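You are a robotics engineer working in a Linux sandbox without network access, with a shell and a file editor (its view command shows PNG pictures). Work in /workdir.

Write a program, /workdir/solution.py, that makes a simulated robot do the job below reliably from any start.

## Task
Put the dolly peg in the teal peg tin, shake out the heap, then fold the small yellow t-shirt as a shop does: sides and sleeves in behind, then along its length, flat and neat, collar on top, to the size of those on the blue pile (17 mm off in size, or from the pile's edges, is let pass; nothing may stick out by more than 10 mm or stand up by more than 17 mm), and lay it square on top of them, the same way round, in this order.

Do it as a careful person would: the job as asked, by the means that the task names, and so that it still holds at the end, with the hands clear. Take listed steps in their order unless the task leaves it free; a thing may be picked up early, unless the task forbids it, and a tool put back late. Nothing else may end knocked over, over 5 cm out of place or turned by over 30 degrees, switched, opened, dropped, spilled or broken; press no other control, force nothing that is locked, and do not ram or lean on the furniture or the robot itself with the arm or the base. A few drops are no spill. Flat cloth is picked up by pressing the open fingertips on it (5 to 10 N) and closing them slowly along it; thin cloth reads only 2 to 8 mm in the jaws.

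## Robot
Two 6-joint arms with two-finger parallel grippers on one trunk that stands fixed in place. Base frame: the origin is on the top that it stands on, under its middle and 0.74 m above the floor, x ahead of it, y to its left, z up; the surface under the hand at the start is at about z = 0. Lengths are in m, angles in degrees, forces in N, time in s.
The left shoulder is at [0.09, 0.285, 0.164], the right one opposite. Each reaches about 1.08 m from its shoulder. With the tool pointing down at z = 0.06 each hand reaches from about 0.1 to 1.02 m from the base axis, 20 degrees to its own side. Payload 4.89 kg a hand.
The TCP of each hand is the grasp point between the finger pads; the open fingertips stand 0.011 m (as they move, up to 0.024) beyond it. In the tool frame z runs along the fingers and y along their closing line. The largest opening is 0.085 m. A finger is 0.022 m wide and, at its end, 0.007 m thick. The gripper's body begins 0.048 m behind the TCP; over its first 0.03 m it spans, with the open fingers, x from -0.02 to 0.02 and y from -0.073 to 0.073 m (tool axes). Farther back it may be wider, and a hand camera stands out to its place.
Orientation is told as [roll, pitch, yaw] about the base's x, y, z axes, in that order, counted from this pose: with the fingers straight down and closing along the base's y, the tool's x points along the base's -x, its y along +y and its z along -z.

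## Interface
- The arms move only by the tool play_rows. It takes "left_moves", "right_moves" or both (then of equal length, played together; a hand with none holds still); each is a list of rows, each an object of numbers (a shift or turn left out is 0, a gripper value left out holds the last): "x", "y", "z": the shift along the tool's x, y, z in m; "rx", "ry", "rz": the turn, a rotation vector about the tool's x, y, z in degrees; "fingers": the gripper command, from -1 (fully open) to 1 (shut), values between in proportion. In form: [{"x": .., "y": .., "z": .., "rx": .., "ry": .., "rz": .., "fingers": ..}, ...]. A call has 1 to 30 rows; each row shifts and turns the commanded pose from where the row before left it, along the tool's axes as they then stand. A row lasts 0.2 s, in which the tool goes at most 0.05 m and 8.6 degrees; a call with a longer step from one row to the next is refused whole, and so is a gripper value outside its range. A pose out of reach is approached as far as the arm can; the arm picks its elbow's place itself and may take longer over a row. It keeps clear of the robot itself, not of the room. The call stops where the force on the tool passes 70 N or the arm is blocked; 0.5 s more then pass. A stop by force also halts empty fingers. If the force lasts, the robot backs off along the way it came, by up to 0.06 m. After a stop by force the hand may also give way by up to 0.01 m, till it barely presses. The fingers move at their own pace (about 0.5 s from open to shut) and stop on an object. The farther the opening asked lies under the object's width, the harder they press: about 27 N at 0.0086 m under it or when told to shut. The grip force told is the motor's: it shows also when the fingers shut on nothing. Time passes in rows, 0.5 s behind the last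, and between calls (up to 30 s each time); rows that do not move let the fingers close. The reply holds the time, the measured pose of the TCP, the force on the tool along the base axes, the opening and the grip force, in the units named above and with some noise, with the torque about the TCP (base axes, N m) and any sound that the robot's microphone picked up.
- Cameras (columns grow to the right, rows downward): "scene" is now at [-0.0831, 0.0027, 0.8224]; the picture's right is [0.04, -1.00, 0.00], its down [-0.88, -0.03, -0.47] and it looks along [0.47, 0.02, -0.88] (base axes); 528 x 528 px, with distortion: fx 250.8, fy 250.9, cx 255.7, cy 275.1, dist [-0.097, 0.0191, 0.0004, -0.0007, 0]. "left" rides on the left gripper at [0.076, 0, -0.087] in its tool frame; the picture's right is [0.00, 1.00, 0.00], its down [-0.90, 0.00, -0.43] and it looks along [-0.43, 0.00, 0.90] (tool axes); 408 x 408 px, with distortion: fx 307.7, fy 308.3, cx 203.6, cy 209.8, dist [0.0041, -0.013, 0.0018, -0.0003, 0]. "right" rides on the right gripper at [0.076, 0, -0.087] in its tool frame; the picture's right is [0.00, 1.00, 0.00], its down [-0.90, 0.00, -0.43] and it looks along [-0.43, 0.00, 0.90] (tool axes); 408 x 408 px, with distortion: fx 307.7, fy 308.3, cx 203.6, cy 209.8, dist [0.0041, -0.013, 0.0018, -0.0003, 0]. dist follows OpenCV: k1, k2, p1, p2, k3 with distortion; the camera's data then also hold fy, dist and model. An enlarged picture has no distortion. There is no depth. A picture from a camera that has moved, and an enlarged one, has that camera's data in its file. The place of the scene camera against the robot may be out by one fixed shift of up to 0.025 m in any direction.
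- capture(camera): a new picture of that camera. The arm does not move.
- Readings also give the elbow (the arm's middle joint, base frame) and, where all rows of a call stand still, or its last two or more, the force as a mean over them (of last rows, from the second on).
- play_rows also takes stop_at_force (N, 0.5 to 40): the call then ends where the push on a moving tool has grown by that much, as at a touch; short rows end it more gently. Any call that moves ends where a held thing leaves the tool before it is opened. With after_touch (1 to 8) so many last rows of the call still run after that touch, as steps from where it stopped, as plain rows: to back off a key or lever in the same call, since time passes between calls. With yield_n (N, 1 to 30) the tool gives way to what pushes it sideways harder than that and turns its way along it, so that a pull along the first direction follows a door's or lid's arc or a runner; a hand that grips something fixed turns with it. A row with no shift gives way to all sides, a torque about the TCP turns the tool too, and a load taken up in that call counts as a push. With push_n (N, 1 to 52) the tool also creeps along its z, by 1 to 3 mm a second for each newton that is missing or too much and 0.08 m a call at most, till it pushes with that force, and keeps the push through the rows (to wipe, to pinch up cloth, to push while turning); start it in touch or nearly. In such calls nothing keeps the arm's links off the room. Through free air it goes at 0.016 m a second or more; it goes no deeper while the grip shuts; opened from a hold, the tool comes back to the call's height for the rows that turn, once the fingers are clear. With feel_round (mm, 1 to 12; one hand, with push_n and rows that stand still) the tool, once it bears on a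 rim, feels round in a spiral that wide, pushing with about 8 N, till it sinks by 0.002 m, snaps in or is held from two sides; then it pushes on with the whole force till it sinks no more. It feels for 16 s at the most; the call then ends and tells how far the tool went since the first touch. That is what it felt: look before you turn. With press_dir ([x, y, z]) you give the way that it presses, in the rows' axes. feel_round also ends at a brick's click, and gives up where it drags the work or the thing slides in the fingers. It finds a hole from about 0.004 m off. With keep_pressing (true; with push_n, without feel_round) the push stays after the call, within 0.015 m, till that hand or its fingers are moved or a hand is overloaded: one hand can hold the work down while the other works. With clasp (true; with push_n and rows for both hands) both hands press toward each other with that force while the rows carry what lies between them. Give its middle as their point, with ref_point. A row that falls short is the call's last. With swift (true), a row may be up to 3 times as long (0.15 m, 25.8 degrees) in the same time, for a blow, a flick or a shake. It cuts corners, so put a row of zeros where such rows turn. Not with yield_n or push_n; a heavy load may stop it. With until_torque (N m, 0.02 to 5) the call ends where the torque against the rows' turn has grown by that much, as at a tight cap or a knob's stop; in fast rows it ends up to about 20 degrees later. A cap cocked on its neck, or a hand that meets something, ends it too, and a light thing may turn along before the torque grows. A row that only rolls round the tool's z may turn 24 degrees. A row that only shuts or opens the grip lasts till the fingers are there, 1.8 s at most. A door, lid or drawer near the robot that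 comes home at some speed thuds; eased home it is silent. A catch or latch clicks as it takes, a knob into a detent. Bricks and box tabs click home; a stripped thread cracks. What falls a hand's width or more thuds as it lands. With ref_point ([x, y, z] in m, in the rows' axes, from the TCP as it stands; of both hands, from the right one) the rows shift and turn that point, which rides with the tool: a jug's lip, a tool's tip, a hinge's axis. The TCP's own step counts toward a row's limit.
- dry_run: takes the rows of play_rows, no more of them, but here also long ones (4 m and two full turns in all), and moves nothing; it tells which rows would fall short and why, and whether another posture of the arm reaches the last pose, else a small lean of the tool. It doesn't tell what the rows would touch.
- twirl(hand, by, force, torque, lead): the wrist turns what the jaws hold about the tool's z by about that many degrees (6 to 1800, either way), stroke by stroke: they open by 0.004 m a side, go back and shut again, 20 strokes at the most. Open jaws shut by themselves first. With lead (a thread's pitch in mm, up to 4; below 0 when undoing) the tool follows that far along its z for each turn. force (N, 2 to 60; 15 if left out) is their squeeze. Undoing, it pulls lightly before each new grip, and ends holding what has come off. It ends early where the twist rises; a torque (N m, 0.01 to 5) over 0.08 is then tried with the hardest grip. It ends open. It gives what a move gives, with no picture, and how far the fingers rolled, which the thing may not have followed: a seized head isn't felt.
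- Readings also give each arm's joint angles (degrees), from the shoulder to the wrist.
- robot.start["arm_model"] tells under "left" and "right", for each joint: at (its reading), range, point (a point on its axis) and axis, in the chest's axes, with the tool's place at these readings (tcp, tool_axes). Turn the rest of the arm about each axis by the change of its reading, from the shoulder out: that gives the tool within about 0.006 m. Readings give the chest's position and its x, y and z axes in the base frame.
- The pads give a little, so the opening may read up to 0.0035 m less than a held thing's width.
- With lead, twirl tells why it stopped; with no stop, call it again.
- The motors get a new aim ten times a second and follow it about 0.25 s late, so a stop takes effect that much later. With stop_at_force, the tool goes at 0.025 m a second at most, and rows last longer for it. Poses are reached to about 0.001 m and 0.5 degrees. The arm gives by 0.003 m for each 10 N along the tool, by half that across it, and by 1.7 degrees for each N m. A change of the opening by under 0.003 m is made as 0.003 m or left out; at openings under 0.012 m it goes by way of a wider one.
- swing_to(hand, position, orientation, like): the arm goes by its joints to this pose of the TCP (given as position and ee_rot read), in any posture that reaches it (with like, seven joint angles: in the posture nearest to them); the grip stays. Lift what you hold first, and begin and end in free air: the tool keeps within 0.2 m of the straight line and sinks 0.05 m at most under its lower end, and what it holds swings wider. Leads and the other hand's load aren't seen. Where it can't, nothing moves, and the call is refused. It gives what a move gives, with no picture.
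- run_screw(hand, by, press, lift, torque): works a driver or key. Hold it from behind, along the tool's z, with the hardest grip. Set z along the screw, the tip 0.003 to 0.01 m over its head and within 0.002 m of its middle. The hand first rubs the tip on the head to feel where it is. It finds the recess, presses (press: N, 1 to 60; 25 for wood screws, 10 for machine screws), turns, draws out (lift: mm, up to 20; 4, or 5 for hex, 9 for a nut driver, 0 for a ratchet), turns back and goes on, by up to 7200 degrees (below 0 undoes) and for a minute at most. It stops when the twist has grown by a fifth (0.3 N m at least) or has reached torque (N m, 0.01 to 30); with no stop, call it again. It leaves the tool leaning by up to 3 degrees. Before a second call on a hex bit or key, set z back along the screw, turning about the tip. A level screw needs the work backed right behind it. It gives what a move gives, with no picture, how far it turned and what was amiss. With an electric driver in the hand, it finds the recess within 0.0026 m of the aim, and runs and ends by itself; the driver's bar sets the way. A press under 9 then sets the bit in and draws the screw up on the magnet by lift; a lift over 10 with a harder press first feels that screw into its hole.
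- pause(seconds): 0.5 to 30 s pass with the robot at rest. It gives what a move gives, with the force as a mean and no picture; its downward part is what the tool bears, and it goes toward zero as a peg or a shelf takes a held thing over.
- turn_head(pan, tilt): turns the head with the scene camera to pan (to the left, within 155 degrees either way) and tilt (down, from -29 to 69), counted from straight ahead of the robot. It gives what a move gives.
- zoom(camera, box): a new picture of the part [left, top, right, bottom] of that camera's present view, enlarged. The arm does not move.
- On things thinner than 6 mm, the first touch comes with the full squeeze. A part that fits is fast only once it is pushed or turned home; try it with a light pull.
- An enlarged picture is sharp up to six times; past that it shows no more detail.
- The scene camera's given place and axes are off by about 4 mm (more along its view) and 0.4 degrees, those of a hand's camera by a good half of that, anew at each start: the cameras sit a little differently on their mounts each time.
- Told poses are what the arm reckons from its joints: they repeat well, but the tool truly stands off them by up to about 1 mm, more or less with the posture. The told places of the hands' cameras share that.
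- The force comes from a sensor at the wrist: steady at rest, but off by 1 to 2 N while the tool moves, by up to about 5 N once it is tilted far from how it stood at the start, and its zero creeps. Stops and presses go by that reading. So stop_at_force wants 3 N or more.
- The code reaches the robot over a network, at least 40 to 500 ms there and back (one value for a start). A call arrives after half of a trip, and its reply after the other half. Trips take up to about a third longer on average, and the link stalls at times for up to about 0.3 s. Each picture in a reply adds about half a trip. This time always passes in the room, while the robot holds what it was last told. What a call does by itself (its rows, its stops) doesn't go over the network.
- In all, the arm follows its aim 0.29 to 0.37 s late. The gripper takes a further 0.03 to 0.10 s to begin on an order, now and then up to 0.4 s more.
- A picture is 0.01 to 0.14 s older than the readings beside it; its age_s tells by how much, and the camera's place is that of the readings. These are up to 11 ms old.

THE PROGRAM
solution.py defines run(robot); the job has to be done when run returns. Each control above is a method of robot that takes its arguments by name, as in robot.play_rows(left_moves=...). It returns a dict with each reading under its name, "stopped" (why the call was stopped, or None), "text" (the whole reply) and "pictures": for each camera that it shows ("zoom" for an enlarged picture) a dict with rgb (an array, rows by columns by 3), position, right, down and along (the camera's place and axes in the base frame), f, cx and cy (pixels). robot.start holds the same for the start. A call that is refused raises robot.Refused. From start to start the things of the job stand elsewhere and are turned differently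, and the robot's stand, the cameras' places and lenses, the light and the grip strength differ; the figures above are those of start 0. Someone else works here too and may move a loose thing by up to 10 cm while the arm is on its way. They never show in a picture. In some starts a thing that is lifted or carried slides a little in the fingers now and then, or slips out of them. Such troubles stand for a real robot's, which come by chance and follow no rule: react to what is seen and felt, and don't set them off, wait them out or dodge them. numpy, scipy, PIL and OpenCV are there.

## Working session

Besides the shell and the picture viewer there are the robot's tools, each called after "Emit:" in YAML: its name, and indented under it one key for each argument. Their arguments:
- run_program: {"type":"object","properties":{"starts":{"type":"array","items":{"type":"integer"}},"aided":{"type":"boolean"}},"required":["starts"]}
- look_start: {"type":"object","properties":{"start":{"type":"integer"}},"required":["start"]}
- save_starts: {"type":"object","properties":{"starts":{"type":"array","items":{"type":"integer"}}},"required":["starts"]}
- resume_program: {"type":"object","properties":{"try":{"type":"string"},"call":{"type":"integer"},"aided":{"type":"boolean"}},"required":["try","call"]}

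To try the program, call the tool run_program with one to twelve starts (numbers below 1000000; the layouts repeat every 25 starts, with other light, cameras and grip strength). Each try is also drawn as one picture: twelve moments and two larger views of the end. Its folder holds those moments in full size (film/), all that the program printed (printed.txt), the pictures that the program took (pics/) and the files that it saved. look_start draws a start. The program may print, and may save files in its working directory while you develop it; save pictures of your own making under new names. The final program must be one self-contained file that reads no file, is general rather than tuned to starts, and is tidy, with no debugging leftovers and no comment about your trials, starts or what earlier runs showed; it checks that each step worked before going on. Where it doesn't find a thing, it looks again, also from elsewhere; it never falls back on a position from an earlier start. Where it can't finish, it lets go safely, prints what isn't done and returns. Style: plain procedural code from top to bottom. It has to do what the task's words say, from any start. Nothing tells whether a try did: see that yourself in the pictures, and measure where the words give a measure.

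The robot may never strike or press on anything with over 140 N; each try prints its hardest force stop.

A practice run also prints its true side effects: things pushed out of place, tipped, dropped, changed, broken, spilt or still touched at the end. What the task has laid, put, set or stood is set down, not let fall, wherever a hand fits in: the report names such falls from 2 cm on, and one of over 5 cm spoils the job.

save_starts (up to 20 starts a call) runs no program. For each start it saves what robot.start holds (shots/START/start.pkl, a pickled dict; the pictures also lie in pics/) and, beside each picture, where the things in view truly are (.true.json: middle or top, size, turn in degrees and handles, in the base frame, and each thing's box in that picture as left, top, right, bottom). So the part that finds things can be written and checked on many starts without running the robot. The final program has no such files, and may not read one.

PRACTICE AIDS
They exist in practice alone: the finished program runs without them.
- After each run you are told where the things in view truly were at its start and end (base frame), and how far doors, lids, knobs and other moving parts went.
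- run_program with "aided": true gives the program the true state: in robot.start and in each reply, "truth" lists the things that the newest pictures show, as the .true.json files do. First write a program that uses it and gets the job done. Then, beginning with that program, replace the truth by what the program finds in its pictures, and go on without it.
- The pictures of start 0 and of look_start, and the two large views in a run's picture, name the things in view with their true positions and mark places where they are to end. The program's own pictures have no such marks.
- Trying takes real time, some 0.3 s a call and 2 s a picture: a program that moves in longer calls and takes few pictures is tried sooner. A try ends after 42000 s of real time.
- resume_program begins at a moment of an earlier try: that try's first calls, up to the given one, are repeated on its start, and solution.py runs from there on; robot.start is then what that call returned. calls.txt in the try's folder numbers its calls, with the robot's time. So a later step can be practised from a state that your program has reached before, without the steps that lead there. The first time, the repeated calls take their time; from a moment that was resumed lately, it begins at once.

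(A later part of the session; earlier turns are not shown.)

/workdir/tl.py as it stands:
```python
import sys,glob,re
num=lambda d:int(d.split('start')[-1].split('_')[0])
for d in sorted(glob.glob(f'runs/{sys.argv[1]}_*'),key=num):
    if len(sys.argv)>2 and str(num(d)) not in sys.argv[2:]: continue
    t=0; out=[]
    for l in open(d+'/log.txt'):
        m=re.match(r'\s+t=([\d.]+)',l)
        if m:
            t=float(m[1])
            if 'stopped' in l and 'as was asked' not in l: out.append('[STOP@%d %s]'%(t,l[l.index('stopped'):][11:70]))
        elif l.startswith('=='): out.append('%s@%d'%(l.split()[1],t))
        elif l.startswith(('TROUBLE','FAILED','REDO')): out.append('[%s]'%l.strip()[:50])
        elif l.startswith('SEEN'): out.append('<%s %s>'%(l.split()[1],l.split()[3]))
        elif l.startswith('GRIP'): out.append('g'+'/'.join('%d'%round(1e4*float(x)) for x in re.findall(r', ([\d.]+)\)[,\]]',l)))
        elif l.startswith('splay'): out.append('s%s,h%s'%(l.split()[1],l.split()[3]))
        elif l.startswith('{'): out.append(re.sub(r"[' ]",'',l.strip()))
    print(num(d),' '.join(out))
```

```bash
cd /workdir; python3 tl.py 036 2>&1 | cut -c1-400; python3 tmp/tr.py 036 packet,end; cat tmp/fin.py | head -30
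```

```text
12 hoist@24 spread@56 g40 g36 open@112 g32/36 open@141 g32/28 <open 0> first@173 g32/40 <once 0> second@200 s0,h0 g28/32 <strip 0> hem@219 s6,h0 g48/60 <packet 0> pile@259 s3,h10 g68/80 <end 0> pat@292 <end 0> done@311
13 hoist@31 spread@60 g43 g32 open@115 g41/35 open@149 g35/35 <open 0> first@181 g49/43 <once 0> second@211 s0,h0 g29/23 <strip 0> hem@231 s6,h0 g67/64 <packet 0> pile@274 s3,h10 g87/96 <end 0> pat@306 <end 0> done@333
14 hoist@26 spread@59 g48 g35 spread@108 g29 [TROUBLE the hands cannot reach all the way with th] spread@136 g40 g35 spread@190 g24 [TROUBLE the hands cannot reach all the way with th] spread@219 g40 g40 spread@272 g32 [TROUBLE the hands cannot reach all the way with th] spread@306 g35 g32 [FAILED the shirt does not come to lie open]
15 hoist@24 spread@52 g35 g38 spread@103 g49/49 spread@129 g38 g38 open@179 g35/38 open@212 g32/35 <open 0> first@244 g35/35 <once 0> second@268 s0,h0 g28/24 <strip 0> hem@286 s6,h0 g53/49 <packet 0> pile@327 s10,h34 g63/53 <end 0> [FAILED the shirt does not lie square on the pile]
16 hoist@28 spread@62 g67 g32 open@117 g32/29 open@148 g32/24 <open 0> first@179 g40/45 <once 0> second@209 s0,h0 g19/32 <strip 0> hem@231 s6,h0 g48/48 <packet 0> pile@274 s3,h10 g72/80 <end 0> pat@308 <end 0> done@331
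17 hoist@27 spread@61 g48 g29 open@110 g32/32 g38/32 open@173 g32/32 <open 0> first@207 g35/38 <once 0> second@241 s0,h0 g26/26 <strip 0> hem@265 s6,h0 g38/38 <packet 0> pile@308 s3,h18 g64/64 <end 0> done@340
18 [TROUBLE the peg is not in the fingers] hoist@43 spread@79 g32 g43 spread@136 g47 g32 open@193 g32/40 open@231 g40/32 open@265 g32/43 <open 0> first@299 g36/43 <once 0> second@331 s0,h0 g32/29 <strip 0> hem@354 s6,h0 g47/65 <packet 0> pile@401 s3,h26 g36/61 [STOP@418 row 3 (left hand): the force on the tool passed its limit a] [FAILED stopped in row 3 (left hand): the force on ]
19 hoist@28 spread@57 g40 g40 open@108 g32/32 <open 0> first@140 g44/40 <once 0> second@170 s0,h0 g20/23 <strip 0> hem@191 s6,h0 g52/40 <packet 0> pile@234 s3,h26 g81/85 <end 0> pat@263 <end 0> done@287
20 hoist@53 spread@85 g52 g44 spread@134 g48 [TROUBLE the hands cannot reach all the way with th] spread@161 g40 g40 spread@213 g36 g40 spread@264 g36 g40 open@312 g40/28 open@342 g36/44 [FAILED the shirt does not come to lie open]
21 hoist@26 spread@59 g59 g36 spread@113 g29 g40 open@160 g32/40 open@187 g32/32 open@220 g40/36 open@251 g32/40 <open 0> first@281 g43/40 <once 0> [FAILED the first side does not lie flat] open@313 g36/32 <open 0> first@342 g36/43 <once 0> second@372 s0,h0 g23/32 <strip 0> hem@392 s6,h0 g68/49 <packet 0> pile@434 s3,h18 g85/76 <end 0> pat@462 <end 0> done@485
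22 hoist@37 spread@72 g49 g29 spread@123 g32 g36 open@183 g29/40 <open 0> first@214 g43/32 <once 0> second@245 s0,h0 g23/32 <strip 0> hem@266 s6,h0 g49/40 <packet 0> pile@311 s3,h18 g72/59 <end 0> done@347
23 hoist@26 spread@59 g36 g41 spread@109 g36 g41 open@167 g32/36 open@198 g36/32 <open 0> first@233 g36/41 <once 0> second@262 s0,h0 g28/24 <strip 0> hem@287 s6,h0 g64/60 <packet 0> pile@329 s3,h26 g84/80 <end 0> pat@359 <end 0> done@386
12 packet neck [-9, 6, 2] corners [[-89, 13, 10], [88, 19, 7], [-91, 228, 21], [91, 228, 16]] hem [[-37, 47, 15], [28, 46, 11]] top 36 ctr [-2, 132, 12]
12 end neck [7, 17, 11] corners [[-88, 32, 9], [85, 25, 29], [-92, 228, 11], [93, 209, 19]] hem [[-28, 42, 11], [36, 35, 9]] top 41 ctr [-1, 127, 14]
12 end neck [8, 17, 3] corners [[-88, 28, 13], [87, 25, 28], [-92, 228, 10], [93, 211, 13]] hem [[-28, 42, 9], [36, 35, 9]] top 36 ctr [-1, 128, 12]
13 packet neck [4, 4, 2] corners [[-84, 10, 7], [92, 14, 6], [-88, 228, 17], [85, 230, 22]] hem [[-29, 47, 13], [39, 48, 12]] top 38 ctr [-1, 130, 12]
13 end neck [-7, 54, 35] corners [[-92, 24, 22], [93, 39, 1], [-101, 210, 17], [74, 224, 11]] hem [[-38, 31, 10], [29, 35, 10]] top 50 ctr [-6, 122, 12]
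13 end neck [1, 11, 6] corners [[-93, 9, 14], [93, 39, 1], [-99, 212, 4], [73, 225, 6]] hem [[-38, 30, 10], [29, 35, 9]] top 40 ctr [-5, 122, 11]
15 packet neck [-1, 8, 2] corners [[-88, 16, 8], [92, 20, 12], [-88, 229, 21], [92, 230, 14]] hem [[-40, 53, 14], [18, 44, 13]] top 47 ctr [2, 133, 12]
15 end neck [1, 63, 34] corners [[-98, 41, 0], [70, 38, 24], [-100, 228, 13], [88, 222, 21]] hem [[-32, 37, 24], [12, 63, 13]] top 50 ctr [-7, 136, 15]
16 packet neck [-1, 4, 2] corners [[-90, 11, 3], [89, 14, 8], [-93, 226, 13], [88, 225, 12]] hem [[-19, 53, 21], [33, 44, 17]] top 37 ctr [-1, 132, 11]
16 end neck [4, 21, 18] corners [[-83, 31, 32], [78, 22, 27], [-81, 225, 15], [104, 213, 12]] hem [[-36, 36, 14], [15, 34, 7]] top 44 ctr [4, 127, 13]
16 end neck [5, 20, 10] corners [[-86, 30, 21], [78, 22, 26], [-80, 227, 13], [104, 213, 13]] hem [[-34, 34, 9], [15, 33, 7]] top 42 ctr [4, 127, 12]
17 packet neck [7, 5, 2] corners [[-88, 18, 6], [90, 13, 5], [-92, 232, 14], [92, 231, 24]] hem [[-33, 46, 24], [38, 53, 17]] top 40 ctr [2, 131, 12]
17 end neck [-6, 15, 2] corners [[-84, 20, 21], [83, 27, 19], [-88, 230, 6], [93, 231, 7]] hem [[-44, 41, 7], [40, 49, 7]] top 41 ctr [-1, 130, 12]
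18 packet neck [-1, 8, 2] corners [[-90, 19, 3], [92, 17, 14], [-89, 225, 23], [89, 223, 9]] hem [[-36, 56, 24], [27, 49, 19]] top 41 ctr [-3, 131, 12]
19 packet neck [0, 8, 2] corners [[-82, 15, 8], [85, 11, 6], [-90, 233, 15], [94, 222, 7]] hem [[-48, 48, 15], [26, 50, 26]] top 34 ctr [-4, 129, 12]
19 end neck [-6, 15, 9] corners [[-93, 20, 22], [92, 47, 19], [-97, 217, 5], [87, 224, 11]] hem [[-34, 30, 4], [49, 37, 9]] top 37 ctr [0, 123, 13]
19 end neck [-5, 16, 6] corners [[-94, 20, 13], [77, 30, 28], [-97, 218, 6], [87, 226, 5]] hem [[-33, 30, 4], [50, 37, 9]] top 36 ctr [0, 123, 12]
21 packet neck [4, 8, 2] corners [[-85, 12, 7], [90, 16, 4], [-88, 230, 15], [93, 226, 19]] hem [[-16, 47, 10], [32, 44, 8]] top 35 ctr [2, 130, 11]
21 end neck [-4, 16, 2] corners [[-91, 20, 19], [85, 24, 12], [-104, 211, 7], [79, 226, 5]] hem [[-34, 31, 9], [14, 45, 13]] top 34 ctr [-7, 126, 12]
21 end neck [-4, 16, 2] corners [[-92, 21, 18], [85, 24, 11], [-104, 212, 7], [79, 226, 2]] hem [[-34, 31, 10], [14, 45, 13]] top 29 ctr [-7, 126, 11]
22 packet neck [1, 6, 2] corners [[-87, 15, 5], [89, 12, 5], [-90, 235, 17], [89, 222, 15]] hem [[-40, 74, 22], [29, 49, 14]] top 37 ctr [-2, 132, 11]
22 end neck [0, 14, 2] corners [[-79, 10, 22], [90, 22, 21], [-98, 213, 26], [92, 208, 13]] hem [[-20, 36, 18], [41, 50, 8]] top 35 ctr [-3, 121, 14]
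23 packet neck [1, 6, 2] corners [[-79, 7, 4], [95, 16, 9], [-89, 233, 14], [83, 229, 30]] hem [[-14, 46, 21], [27, 49, 13]] top 39 ctr [2, 131, 11]
23 end neck [-4, 15, 2] corners [[-94, 23, 23], [86, 22, 16], [-93, 216, 25], [79, 227, -1]] hem [[-32, 39, 10], [13, 32, 7]] top 39 ctr [-7, 126, 12]
23 end neck [-4, 15, 2] corners [[-94, 23, 21], [86, 22, 16], [-92, 219, 19], [79, 227, -1]] hem [[-31, 39, 10], [13, 32, 7]] top 32 ctr [-7, 126, 11]
import sys,glob,re,ast
num=lambda d:int(d.split('start')[-1].split('_')[0])
names=sys.argv[2].split(',')
for d in sorted(glob.glob(f'runs/{sys.argv[1]}_*'),key=num):
    L=open(d+'/log.txt').read().split('\n'); top=None
    for i,l in enumerate(L):
        if l.startswith('   TRUTH'): T=ast.literal_eval(l[9:])
        w=l.split()
        if w and w[0]=='PROFILE' and w[1] in names:
            p=re.sub(r' +nan| \.|\.(?=[ \]])','',l[l.index('lo'):]); p=re.sub(' +',' ',p); P=p
        if w and w[0]=='SEEN' and w[1] in names: S=' '.join(w[2:6])
        if w and w[0]=='RELIEF' and w[1] in names:
            print(num(d),w[1],S,P,'|',re.sub(' +',' ',l[l.index('['):]).replace('0.0','.0'),'true top %.3f'%(T['top_z']-0.042*('end' in w[1])))
```

```bash
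cd /workdir && python3 tmp/fin.py 036 end; grep -E "across|splay.*most|MEASURE|RELIEF|BLUE|PROFILE end" runs/036_start*/log.txt | sed 's/runs.036_start//; s/log.txt//' | cut -c1-200
```

```text
12 end score 0 misfit 0.019 lo [-92 -94 -95 -94 -95] hi [91 89 91 92 97] v 6.0 227.0 | [.029 .008] 4 true top 0.041
12 end score 0 misfit 0.017 lo [-92 -94 -95 -94 -94] hi [92 89 91 92 95] v 3.0 227.0 | [.027 .007] 1 true top 0.036
13 end score 0 misfit 0.029 lo [-86 -88 -89 -90 -97] hi [96 92 92 91 92] v 17.0 222.0 | [.021 .020] 5 true top 0.050
13 end score 0 misfit 0.018 lo [-87 -87 -89 -90 -96] hi [96 92 92 91 90] v -1.0 225.0 | [.018 .010] 2 true top 0.040
16 end score 0 misfit 0.030 lo [-90 -89 -88 -85 -82] hi [ 85 90 95 100 106] v 12.0 228.0 | [.024 .009] 4 true top 0.044
16 end score 0 misfit 0.026 lo [-89 -89 -86 -83 -80] hi [ 85 90 94 100 106] v 11.0 228.0 | [.022 .007] 0 true top 0.042
17 end score 0 misfit 0.023 lo [-88 -87 -86 -87 -87] hi [86 89 90 92 96] v 6.0 232.0 | [.024 .008] 1 true top 0.041
19 end score 0 misfit 0.015 lo [-97 -95 -93 -91 -92] hi [86 89 91 90 91] v 2.0 228.0 | [.030 .014] 4 true top 0.037
19 end score 0 misfit 0.014 lo [-97 -95 -92 -91 -92] hi [87 91 93 92 91] v 2.0 231.0 | [.030 .007] 1 true top 0.036
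21 end score 0 misfit 0.017 lo [-89 -88 -89 -91 -96] hi [86 87 87 83 81] v 4.0 224.0 | [.018 .011] 5 true top 0.034
21 end score 0 misfit 0.017 lo [-89 -88 -89 -91 -96] hi [86 87 87 85 80] v 5.0 227.0 | [.017 .006] 0 true top 0.029
22 end score 0 misfit 0.015 lo [-84 -81 -88 -92 -94] hi [94 93 94 95 95] v 3.0 226.0 | [.031 .006] 0 true top 0.035
23 end score 0 misfit 0.014 lo [-95 -93 -93 -92 -95] hi [88 88 87 84 84] v 3.0 227.0 | [.026 .015] 6 true top 0.039
23 end score 0 misfit 0.014 lo [-95 -93 -93 -92 -90] hi [88 88 86 84 84] v 3.0 227.0 | [.025 .009] 1 true top 0.032
12/:across [-0.073  0.074] level 0.066 length 0.232 width 0.062
12/:splay 3 heel 10 most 0.180 gap 0.076
12/:PROFILE end [0.337, -0.191, 0.538] lo [-92. -94. -95. -94. -95.  nan  nan  nan  nan  nan] hi [91. 89. 91. 92. 97. nan nan nan nan nan] v 6.0 227.0
12/:BLUE 0.0000 misfit 0.019
12/:RELIEF end [0.029 0.008] 4
12/:PROFILE end [0.337, -0.191, 0.538] lo [-92. -94. -95. -94. -94.  nan  nan  nan  nan  nan] hi [92. 89. 91. 92. 95. nan nan nan nan nan] v 3.0 227.0
12/:BLUE 0.0000 misfit 0.017
12/:RELIEF end [0.027 0.007] 1
12/:MEASURE [ 0. -3.  1. -2.] 0.007
13/:across [-0.074  0.072] level 0.068 length 0.234 width 0.065
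13/:splay 3 heel 10 most 0.180 gap 0.087
13/:PROFILE end [0.337, -0.176, -0.831] lo [-86. -88. -89. -90. -97.  nan  nan  nan  nan  nan] hi [96. 92. 92. 91. 92. nan nan nan nan nan] v 17.0 222.0
13/:BLUE 0.0010 misfit 0.029
13/:RELIEF end [0.021 0.020] 5
13/:PROFILE end [0.337, -0.176, -0.831] lo [-87. -87. -89. -90. -96.  nan  nan  nan  nan  nan] hi [96. 92. 92. 91. 90. nan nan nan nan nan] v -1.0 225.0
13/:BLUE 0.0000 misfit 0.018
13/:RELIEF end [0.018 0.010] 2
13/:MEASURE [ 1.  1.  3. -4.] 0.01
15/:across [-0.071  0.071] level 0.065 length 0.232 width 0.060
15/:splay 10 heel 34 most 0.180 gap 0.077
15/:PROFILE end [0.335, -0.228, 0.659] lo [-79. -94. -96. -94. -96.  nan  nan  nan  nan  nan] hi [ 77.  86.  88.  91. 101.  nan  nan  nan  nan  nan] v 37.0 234.0
15/:BLUE 0.0030 misfit 0.040
16/:across [-0.071  0.072] level 0.069 length 0.234 width 0.067
16/:splay 3 heel 10 most 0.180 gap 0.074
16/:PROFILE end [0.335, -0.189, 0.108] lo [-90. -89. -88. -85. -82.  nan  nan  nan  nan  nan] hi [ 85.  90.  95. 100. 106.  nan  nan  nan  nan  nan] v 12.0 228.0
16/:BLUE 0.0003 misfit 0.030
16/:RELIEF end [0.024 0.009] 4
16/:PROFILE end [0.335, -0.189, 0.108] lo [-89. -89. -86. -83. -80.  nan  nan  nan  nan  nan] hi [ 85.  90.  94. 100. 106.  nan  nan  nan  nan  nan] v 11.0 228.0
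16/:BLUE 0.0001 misfit 0.026
16/:RELIEF end [0.022 0.007] 0
16/:MEASURE [ -4. -11.  11.  -1.] 0.007
17/:across [-0.074  0.072] level 0.067 length 0.233 width 0.064
17/:splay 3 heel 18 most 0.180 gap 0.083
17/:PROFILE end [0.327, -0.191, 2.914] lo [-88. -87. -86. -87. -87.  nan  nan  nan  nan  nan] hi [86. 89. 90. 92. 96. nan nan nan nan nan] v 6.0 232.0
17/:BLUE 0.0000 misfit 0.023
17/:RELIEF end [0.024 0.008] 1
17/:MEASURE [-6. -6.  1.  3.] 0.008
18/:across [-0.07  0.07] level 0.066 length 0.229 width 0.060
18/:splay 3 heel 26 most 0.180 gap 0.073
19/:across [-0.074  0.075] level 0.067 length 0.233 width 0.064
19/:splay 3 heel 26 most 0.180 gap 0.068
19/:PROFILE end [0.339, -0.245, -0.77] lo [-97. -95. -93. -91. -92.  nan  nan  nan  nan  nan] hi [86. 89. 91. 90. 91. nan nan nan nan nan] v 2.0 228.0
19/:BLUE 0.0000 misfit 0.015
19/:RELIEF end [0.030 0.014] 4
19/:PROFILE end [0.339, -0.245, -0.77] lo [-97. -95. -92. -91. -92.  nan  nan  nan  nan  nan] hi [87. 91. 93. 92. 91. nan nan nan nan nan] v 2.0 231.0
19/:BLUE 0.0000 misfit 0.014
19/:RELIEF end [0.030 0.007] 1
19/:MEASURE [ 3. -2. -1.  2.] 0.007
21/:across [-0.073  0.072] level 0.065 length 0.232 width 0.061
21/:splay 3 heel 18 most 0.180 gap 0.080
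21/:PROFILE end [0.331, -0.203, -1.395] lo [-89. -88. -89. -91. -96.  nan  nan  nan  nan  nan] hi [86. 87. 87. 83. 81. nan nan nan nan nan] v 4.0 224.0
21/:BLUE 0.0000 misfit 0.017
21/:RELIEF end [0.018 0.011] 5
21/:PROFILE end [0.331, -0.203, -1.395] lo [-89. -88. -89. -91. -96.  nan  nan  nan  nan  nan] hi [86. 87. 87. 85. 80. nan nan nan nan nan] v 5.0 227.0
21/:BLUE 0.0000 misfit 0.017
21/:RELIEF end [0.017 0.006] 0
21/:MEASURE [ 3. -5. -7. -2.] 0.006
22/:across [-0.07   0.073] level 0.069 length 0.234 width 0.067
22/:splay 3 heel 18 most 0.180 gap 0.072
22/:PROFILE end [0.341, -0.227, 7.693] lo [-84. -81. -88. -92. -94.  nan  nan  nan  nan  nan] hi [94. 93. 94. 95. 95. nan nan nan nan nan] v 3.0 226.0
22/:BLUE 0.0000 misfit 0.015
22/:RELIEF end [0.031 0.006] 0
22/:MEASURE [ 3. -3.  1. -3.] 0.006
23/:across [-0.072  0.073] level 0.070 length 0.234 width 0.069
23/:splay 3 heel 26 most 0.180 gap 0.083
23/:PROFILE end [0.33, -0.212, -1.824] lo [-95. -93. -93. -92. -95.  nan  nan  nan  nan  nan] hi [88. 88. 87. 84. 84. nan nan nan nan nan] v 3.0 227.0
23/:BLUE 0.0000 misfit 0.014
23/:RELIEF end [0.026 0.015] 6
23/:PROFILE end [0.33, -0.212, -1.824] lo [-95. -93. -93. -92. -90.  nan  nan  nan  nan  nan] hi [88. 88. 86. 84. 84. nan nan nan nan nan] v 3.0 227.0
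23/:BLUE 0.0000 misfit 0.014
23/:RELIEF end [0.025 0.009] 1
23/:MEASURE [ 3. -3. -6. -2.] 0.009
```

```bash
cd /workdir && cat > tmp/ends.py <<'EOF'
import sys,glob,cv2,numpy as np
num=lambda d:int(d.split('start')[-1].split('_')[0])
run,name=sys.argv[1],sys.argv[2]; size=int(sys.argv[3]) if len(sys.argv)>3 else 400
ims=[]
for d in sorted(glob.glob(f'runs/{run}_*'),key=num):
    if len(sys.argv)>4 and str(num(d)) not in sys.argv[4].split(','): continue
    f=sorted(glob.glob(d+f'/z*_{name}.png'))
    if not f: continue
    im=cv2.resize(cv2.imread(f[-1]),(size,size),interpolation=cv2.INTER_AREA); cv2.putText(im,str(num(d)),(5,22),0,0.8,(0,0,255),2); ims.append(im)
n=1600//size
while len(ims)%n: ims.append(ims[0]*0)
cv2.imwrite('tmp/a.png',np.vstack([np.hstack(ims[i:i+n]) for i in range(0,len(ims),n)]))
EOF
python3 tmp/ends.py 036 end 500
```

```text
(no output)
```

View /workdir/tmp/a.png

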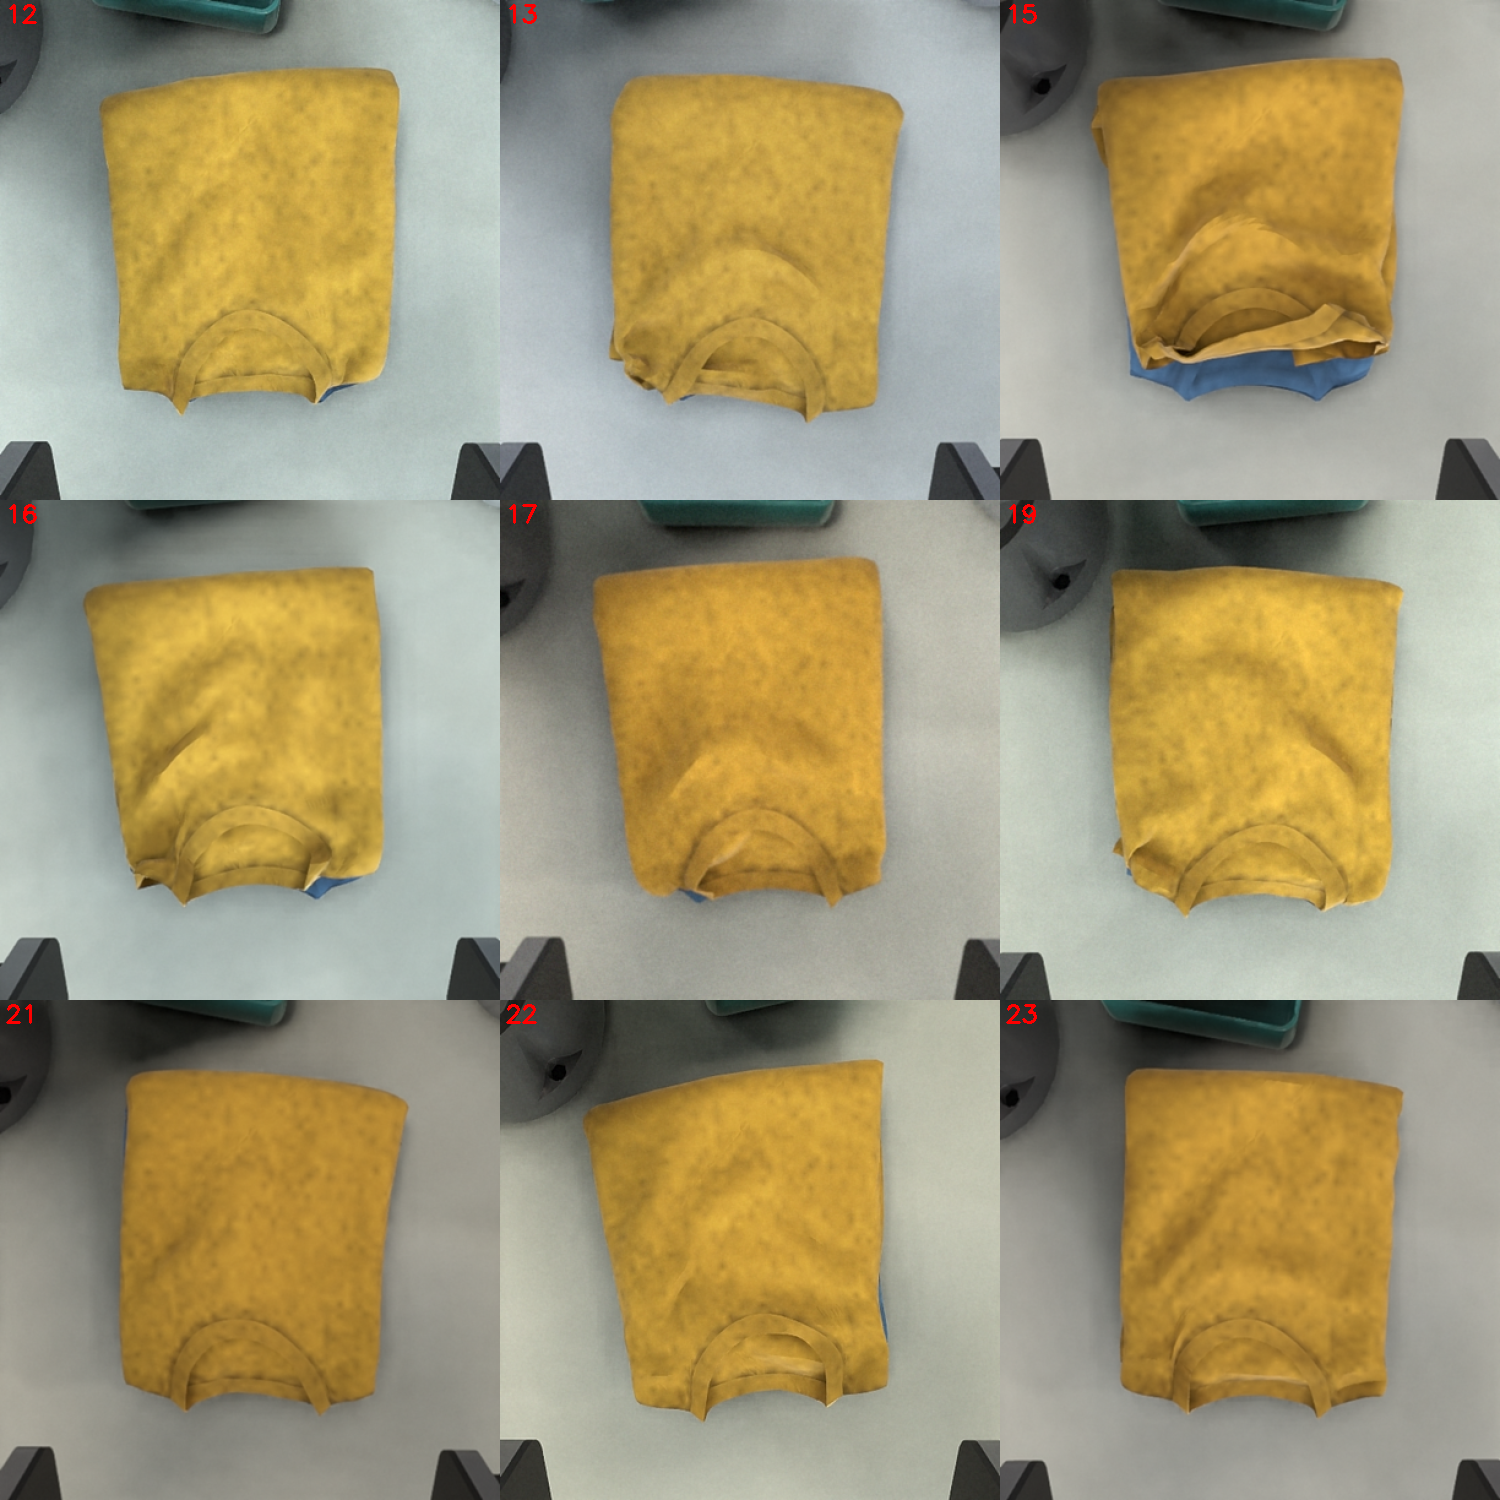

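```bash
cd /workdir && for s in 15 18; do echo "#### $s"; sed -n '/SEEN packet/,$p' runs/036_start$s/log.txt | grep -v -E "^KEEP|TRUTH" | cut -c1-250; done
```

```text
#### 15
SEEN packet score 0 misfit 0.007 off [ 0.005 -0.009] -3.3
PROFILE packet [0.331, 0.213, 120.879] lo [-90. -92. -91. -90. -95.  nan  nan  nan  nan  nan] hi [92. 92. 92. 92. 93. nan nan nan nan nan] v -3.0 234.0
  t=315.4 (78590) l [0.4207, 0.4802, 0.2724] [0, 0, 0] w=0.0847 F=[0.6, 0.6, 0.2] r [0.2705, -0.2092, 0.3755] [0, 15, 0] w=0.0851 F=[-0.2, 0.0, 0.5] 
  t=321.2 (78609) l [0.4209, 0.48, 0.2724] [0, 0, 0] w=0.0847 F=[0.5, 0.2, 0.4] r [0.1668, -0.2331, 0.3153] [0, 15, -180] w=0.0851 F=[0.4, -1.3, 0.1] 
  t=327.1 (78629) l [0.4209, 0.48, 0.2724] [0, 0, 0] w=0.0847 F=[1.1, 0.4, 0.4] r [0.2682, -0.2322, 0.3173] [0, 15, 0] w=0.0851 F=[0.0, 0.5, 0.4] 
PILE [ 0.3341 -0.2273  0.7442] [ 0.001  -0.0023 -0.171 ] 0.7608006795068247 0.7697410284410778
== pile [ 0.3346 -0.2285  0.6587] [{'name': 'folded blue t-shirt', 'centre': [0.222, -0.232, 0.031], 'size': [0.189, 0.229, 0.021], 'yaw': -89.0, 'tilt': 0, 'foot_top_z': [0.021, 0.042]}, {'name': 'folded blue t-shirt', 'centre': [0.232, -0.228, 0.01
across [-0.071  0.071] level 0.065 length 0.232 width 0.060
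   clear [np.float64(0.02), np.float64(0.164)]
   dry: left hand would fall short: row 5, 6 (row 5: the arm would meet the other arm; short by 0.06 m and 0.0 degrees; another posture of the arm reaches the last pose) right ha
   clear [np.float64(0.024), np.float64(0.169)]
   dry: left hand would fall short: row 5 (row 5: the arm would meet the other arm; short by 0.067 m and 1.0 degrees; another posture of the arm reaches the last pose)
   clear [np.float64(0.017), np.float64(0.16)]
   dry: left hand would fall short: row 5 (row 5: the arm would meet the other arm; short by 0.055 m and 1.0 degrees; another posture of the arm reaches the last pose)
   clear [np.float64(0.028), np.float64(0.173)]
   dry: right hand would fall short: row 10, 11 (row 10: the arm would meet the robot's body; short by 0.017 m and 2.0 degrees; another posture of the arm reaches the last pose)
   clear [np.float64(0.024), np.float64(0.169)]
   dry: left hand would fall short: row 5 (row 5: the arm would meet the other arm; short by 0.067 m and 1.0 degrees; another posture of the arm reaches the last pose)
   clear [np.float64(0.017), np.float64(0.164)]
   dry: every row is in reach
splay 10 heel 34 most 0.180 gap 0.077
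  t=333.1 (78660) l [0.4246, 0.2298, 0.0366] [11, -42, -157] w=0.0598 F=[-4.4, 0.2, 7.5] r [0.293, 0.1518, 0.0342] [-10, 24, 27] w=0.0598 F=[-0.1, 0.6, 0.5] 
  t=337.8 (78820) l [0.4315, 0.1978, 0.0292] [12, -43, -158] w=0.0063 F=[0.2, 2.1, 7.3] r [0.3053, 0.1233, 0.0318] [-10, 24, 27] w=0.0053 F=[0.0, 0.3, 8.3] 
  t=338.7 (78848) l [0.4385, 0.203, 0.0339] [12, -43, -158] w=0.0063 F=[-2.6, 0.5, -0.2] r [0.3081, 0.126, 0.0356] [-10, 24, 27] w=0.0053 F=[-1.2, 0.6, 1.6] 
GRIP 0 0.0045 [('left', np.float64(0.06), 0.0063), ('right', np.float64(0.06), 0.0053)]
  t=343.7 (78997) l [0.3368, -0.1382, 0.2834] [-14, -43, -80] w=0.0059 F=[-1.9, -1.0, -0.6] r [0.3395, -0.291, 0.2854] [11, 24, 95] w=0.0049 F=[-0.5, 0.9, 0.0] 
  t=349.7 (79192) l [0.2896, -0.1402, 0.0858] [-57, -28, -54] w=0.0053 F=[-2.7, 0.0, -1.6] r [0.2953, -0.2935, 0.0847] [50, 16, 109] w=0.0049 F=[-1.1, 1.4, -0.5] 
  t=352.0 (79259) l [0.3669, -0.1391, 0.1397] [-57, -28, -54] w=0.0241 F=[-2.1, 0.4, -2.3] r [0.3714, -0.2909, 0.141] [50, 16, 109] w=0.0234 F=[-0.8, 1.3, -0.5] 
  t=355.9 (79272) l [0.4206, 0.4798, 0.2734] [0, 0, 0] w=0.0851 F=[0.7, 0.8, 1.0] r [0.2709, -0.2295, 0.336] [0, 15, 0] w=0.0851 F=[0.1, 0.4, 0.6] 
  t=357.8 (79279) l [0.4207, 0.4798, 0.2733] [0, 0, 0] w=0.0851 F=[0.7, 0.5, 0.5] r [0.2711, -0.3291, 0.3364] [0, 15, 0] w=0.0851 F=[-0.1, 0.7, 0.7] 
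SEEN end score 0 misfit 0.040 off [0. 0.] 0.0
PROFILE end [0.335, -0.228, 0.659] lo [-79. -94. -96. -94. -96.  nan  nan  nan  nan  nan] hi [ 77.  86.  88.  91. 101.  nan  nan  nan  nan  nan] v 37.0 234.0
BLUE 0.0030 misfit 0.040
FAILED the shirt does not lie square on the pile
  t=362.2 (79314) l [0.4198, 0.4805, 0.2724] [0, 0, 0] w=0.0851 F=[-0.5, 0.7, 0.4] r [0.4203, -0.481, 0.2742] [0, 0, 0] w=0.0851 F=[-0.4, -0.1, 0.4] 
#### 18
SEEN packet score 0 misfit 0.010 off [ 0.01  -0.023] -6.4
PROFILE packet [0.311, 0.2, 128.15] lo [-91. -88. -89. -89. -92.  nan  nan  nan  nan  nan] hi [92. 88. 88. 86. 88. nan nan nan nan nan] v -1.0 231.0
  t=387.7 (79285) l [0.4187, 0.4803, 0.2738] [0, 0, 0] w=0.0853 F=[-0.5, -1.1, 0.7] r [0.2708, -0.2091, 0.3753] [0, 15, 0] w=0.0853 F=[0.0, -0.2, 0.2] 
  t=394.3 (79302) l [0.4219, 0.48, 0.2735] [0, 0, 0] w=0.0853 F=[-0.6, -0.9, 0.5] r [0.1712, -0.2459, 0.3166] [0, 15, -180] w=0.0853 F=[1.1, -1.0, 0.6] 
  t=401.6 (79321) l [0.4187, 0.4802, 0.2737] [0, 0, 0] w=0.0853 F=[-0.2, -1.2, -0.2] r [0.2722, -0.2458, 0.316] [0, 15, 0] w=0.0853 F=[-0.1, 0.0, 0.4] 
PILE [ 0.3394 -0.2354  3.2985] [-0.0006 -0.0022  0.0136] 0.6815066783815775 0.6917545616618017
== pile [ 0.3391 -0.2365  3.3054] [{'name': 'folded blue t-shirt', 'centre': [0.224, -0.247, 0.031], 'size': [0.189, 0.229, 0.021], 'yaw': -86.0, 'tilt': 0, 'foot_top_z': [0.021, 0.042]}, {'name': 'folded blue t-shirt', 'centre': [0.236, -0.24, 0.01]
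across [-0.07  0.07] level 0.066 length 0.229 width 0.060
   clear [np.float64(0.013), np.float64(0.16)]
   dry: every row is in reach
splay 3 heel 26 most 0.180 gap 0.073
  t=408.5 (79349) l [0.3978, 0.2255, 0.0361] [10, -29, -146] w=0.0608 F=[-0.2, -1.1, 3.8] r [0.283, 0.1347, 0.0342] [-10, 23, 34] w=0.0605 F=[-0.3, -0.5, 0.3] 
  t=416.1 (79547) l [0.413, 0.1988, 0.0321] [10, -28, -147] w=0.0040 F=[-0.3, -0.4, 8.2] r [0.2979, 0.1075, 0.0317] [-10, 23, 34] w=0.0065 F=[1.2, -1.0, 7.9] 
  t=417.3 (79578) l [0.4145, 0.2015, 0.0364] [10, -28, -147] w=0.0036 F=[0.0, -2.4, 1.2] r [0.2995, 0.1119, 0.0348] [-10, 23, 34] w=0.0061 F=[-0.2, -1.0, 0.9] 
GRIP 0 0.0045 [('left', np.float64(0.06), 0.0036), ('right', np.float64(0.06), 0.0061)]
  t=418.8 (79616) l [0.4031, 0.2178, 0.032] [10, -28, -146] w=0.0684 F=[0.0, -2.8, 0.2] stopped in row 3 (left hand): the force on the tool passed its limit at 70 N (the readings are from after the stop); the commanded pose is now the measured one st
FAILED stopped in row 3 (left hand): the force on the tool passed its limit at 70 N (the readings are from after the stop); the commanded pose is now the measured one
  t=421.4 (79677) r [0.2998, 0.1116, 0.0354] [-10, 23, 34] w=0.0061 F=[-0.3, -0.7, 0.8]  stops so far: 1, the hardest at 70 N
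  t=422.6 (79705) r [0.2998, 0.1116, 0.0354] [-10, 23, 34] w=0.0061 F=[-0.2, -0.6, 0.9]  stops so far: 1, the hardest at 70 N
  t=424.2 (79735) r [0.2998, 0.1117, 0.0355] [-10, 23, 34] w=0.0500 F=[-0.4, -0.3, -0.1]  stops so far: 1, the hardest at 70 N
  t=430.9 (79797) l [0.4191, 0.4806, 0.2729] [0, 0, 0] w=0.0853 F=[-0.3, -1.6, -0.5] r [0.4204, -0.4802, 0.2729] [0, 0, 0] w=0.0853 F=[0.6, 0.3, 0.0]  stops so far: 1, the hardest at 70 N
```

```bash
cd /workdir && ls runs/036_start15/film runs/036_start15/*.png | tr '\n' ' '; python3 - <<'EOF'
import cv2,glob,numpy as np
ims=[]
for s in (15,13,16,12,19,23):
    f=sorted(glob.glob(f'runs/036_start{s}/s*_carry.png'))
    im=cv2.resize(cv2.imread(f[-1]),(500,500)); cv2.putText(im,str(s),(5,22),0,0.8,(0,0,255),2); ims.append(im)
cv2.imwrite('tmp/a.png',np.vstack([np.hstack(ims[:3]),np.hstack(ims[3:])]))
EOF
```

```text
runs/036_start15/film.png runs/036_start15/s10_hang.png runs/036_start15/s13_hang.png runs/036_start15/s17_hang.png runs/036_start15/s20_hang.png runs/036_start15/s23_hang.png runs/036_start15/s29_hang.png runs/036_start15/s33_pinched.png runs/036_start15/s37_pinched.png runs/036_start15/s41_carry.png runs/036_start15/v07_fit.png runs/036_start15/v09_trail.png runs/036_start15/v11_fit.png runs/036_start15/v14_fit.png runs/036_start15/v16_trail.png runs/036_start15/v18_fit.png runs/036_start15/v21_fit.png runs/036_start15/v24_fit.png runs/036_start15/v26_open.png runs/036_start15/v30_once.png runs/036_start15/v34_strip.png runs/036_start15/v38_packet.png runs/036_start15/v42_end.png runs/036_start15/z01_near.png runs/036_start15/z03_overtin.png runs/036_start15/z05_near.png runs/036_start15/z27_open.png runs/036_start15/z31_once.png runs/036_start15/z35_strip.png runs/036_start15/z39_packet.png runs/036_start15/z43_end.png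  runs/036_start15/film: 00_0s.png 01_21s.png 02_47s.png 03_70s.png 04_92s.png 05_113s.png 06_144s.png 07_173s.png 08_213s.png 09_253s.png 10_315s.png 11_362s.png 
```

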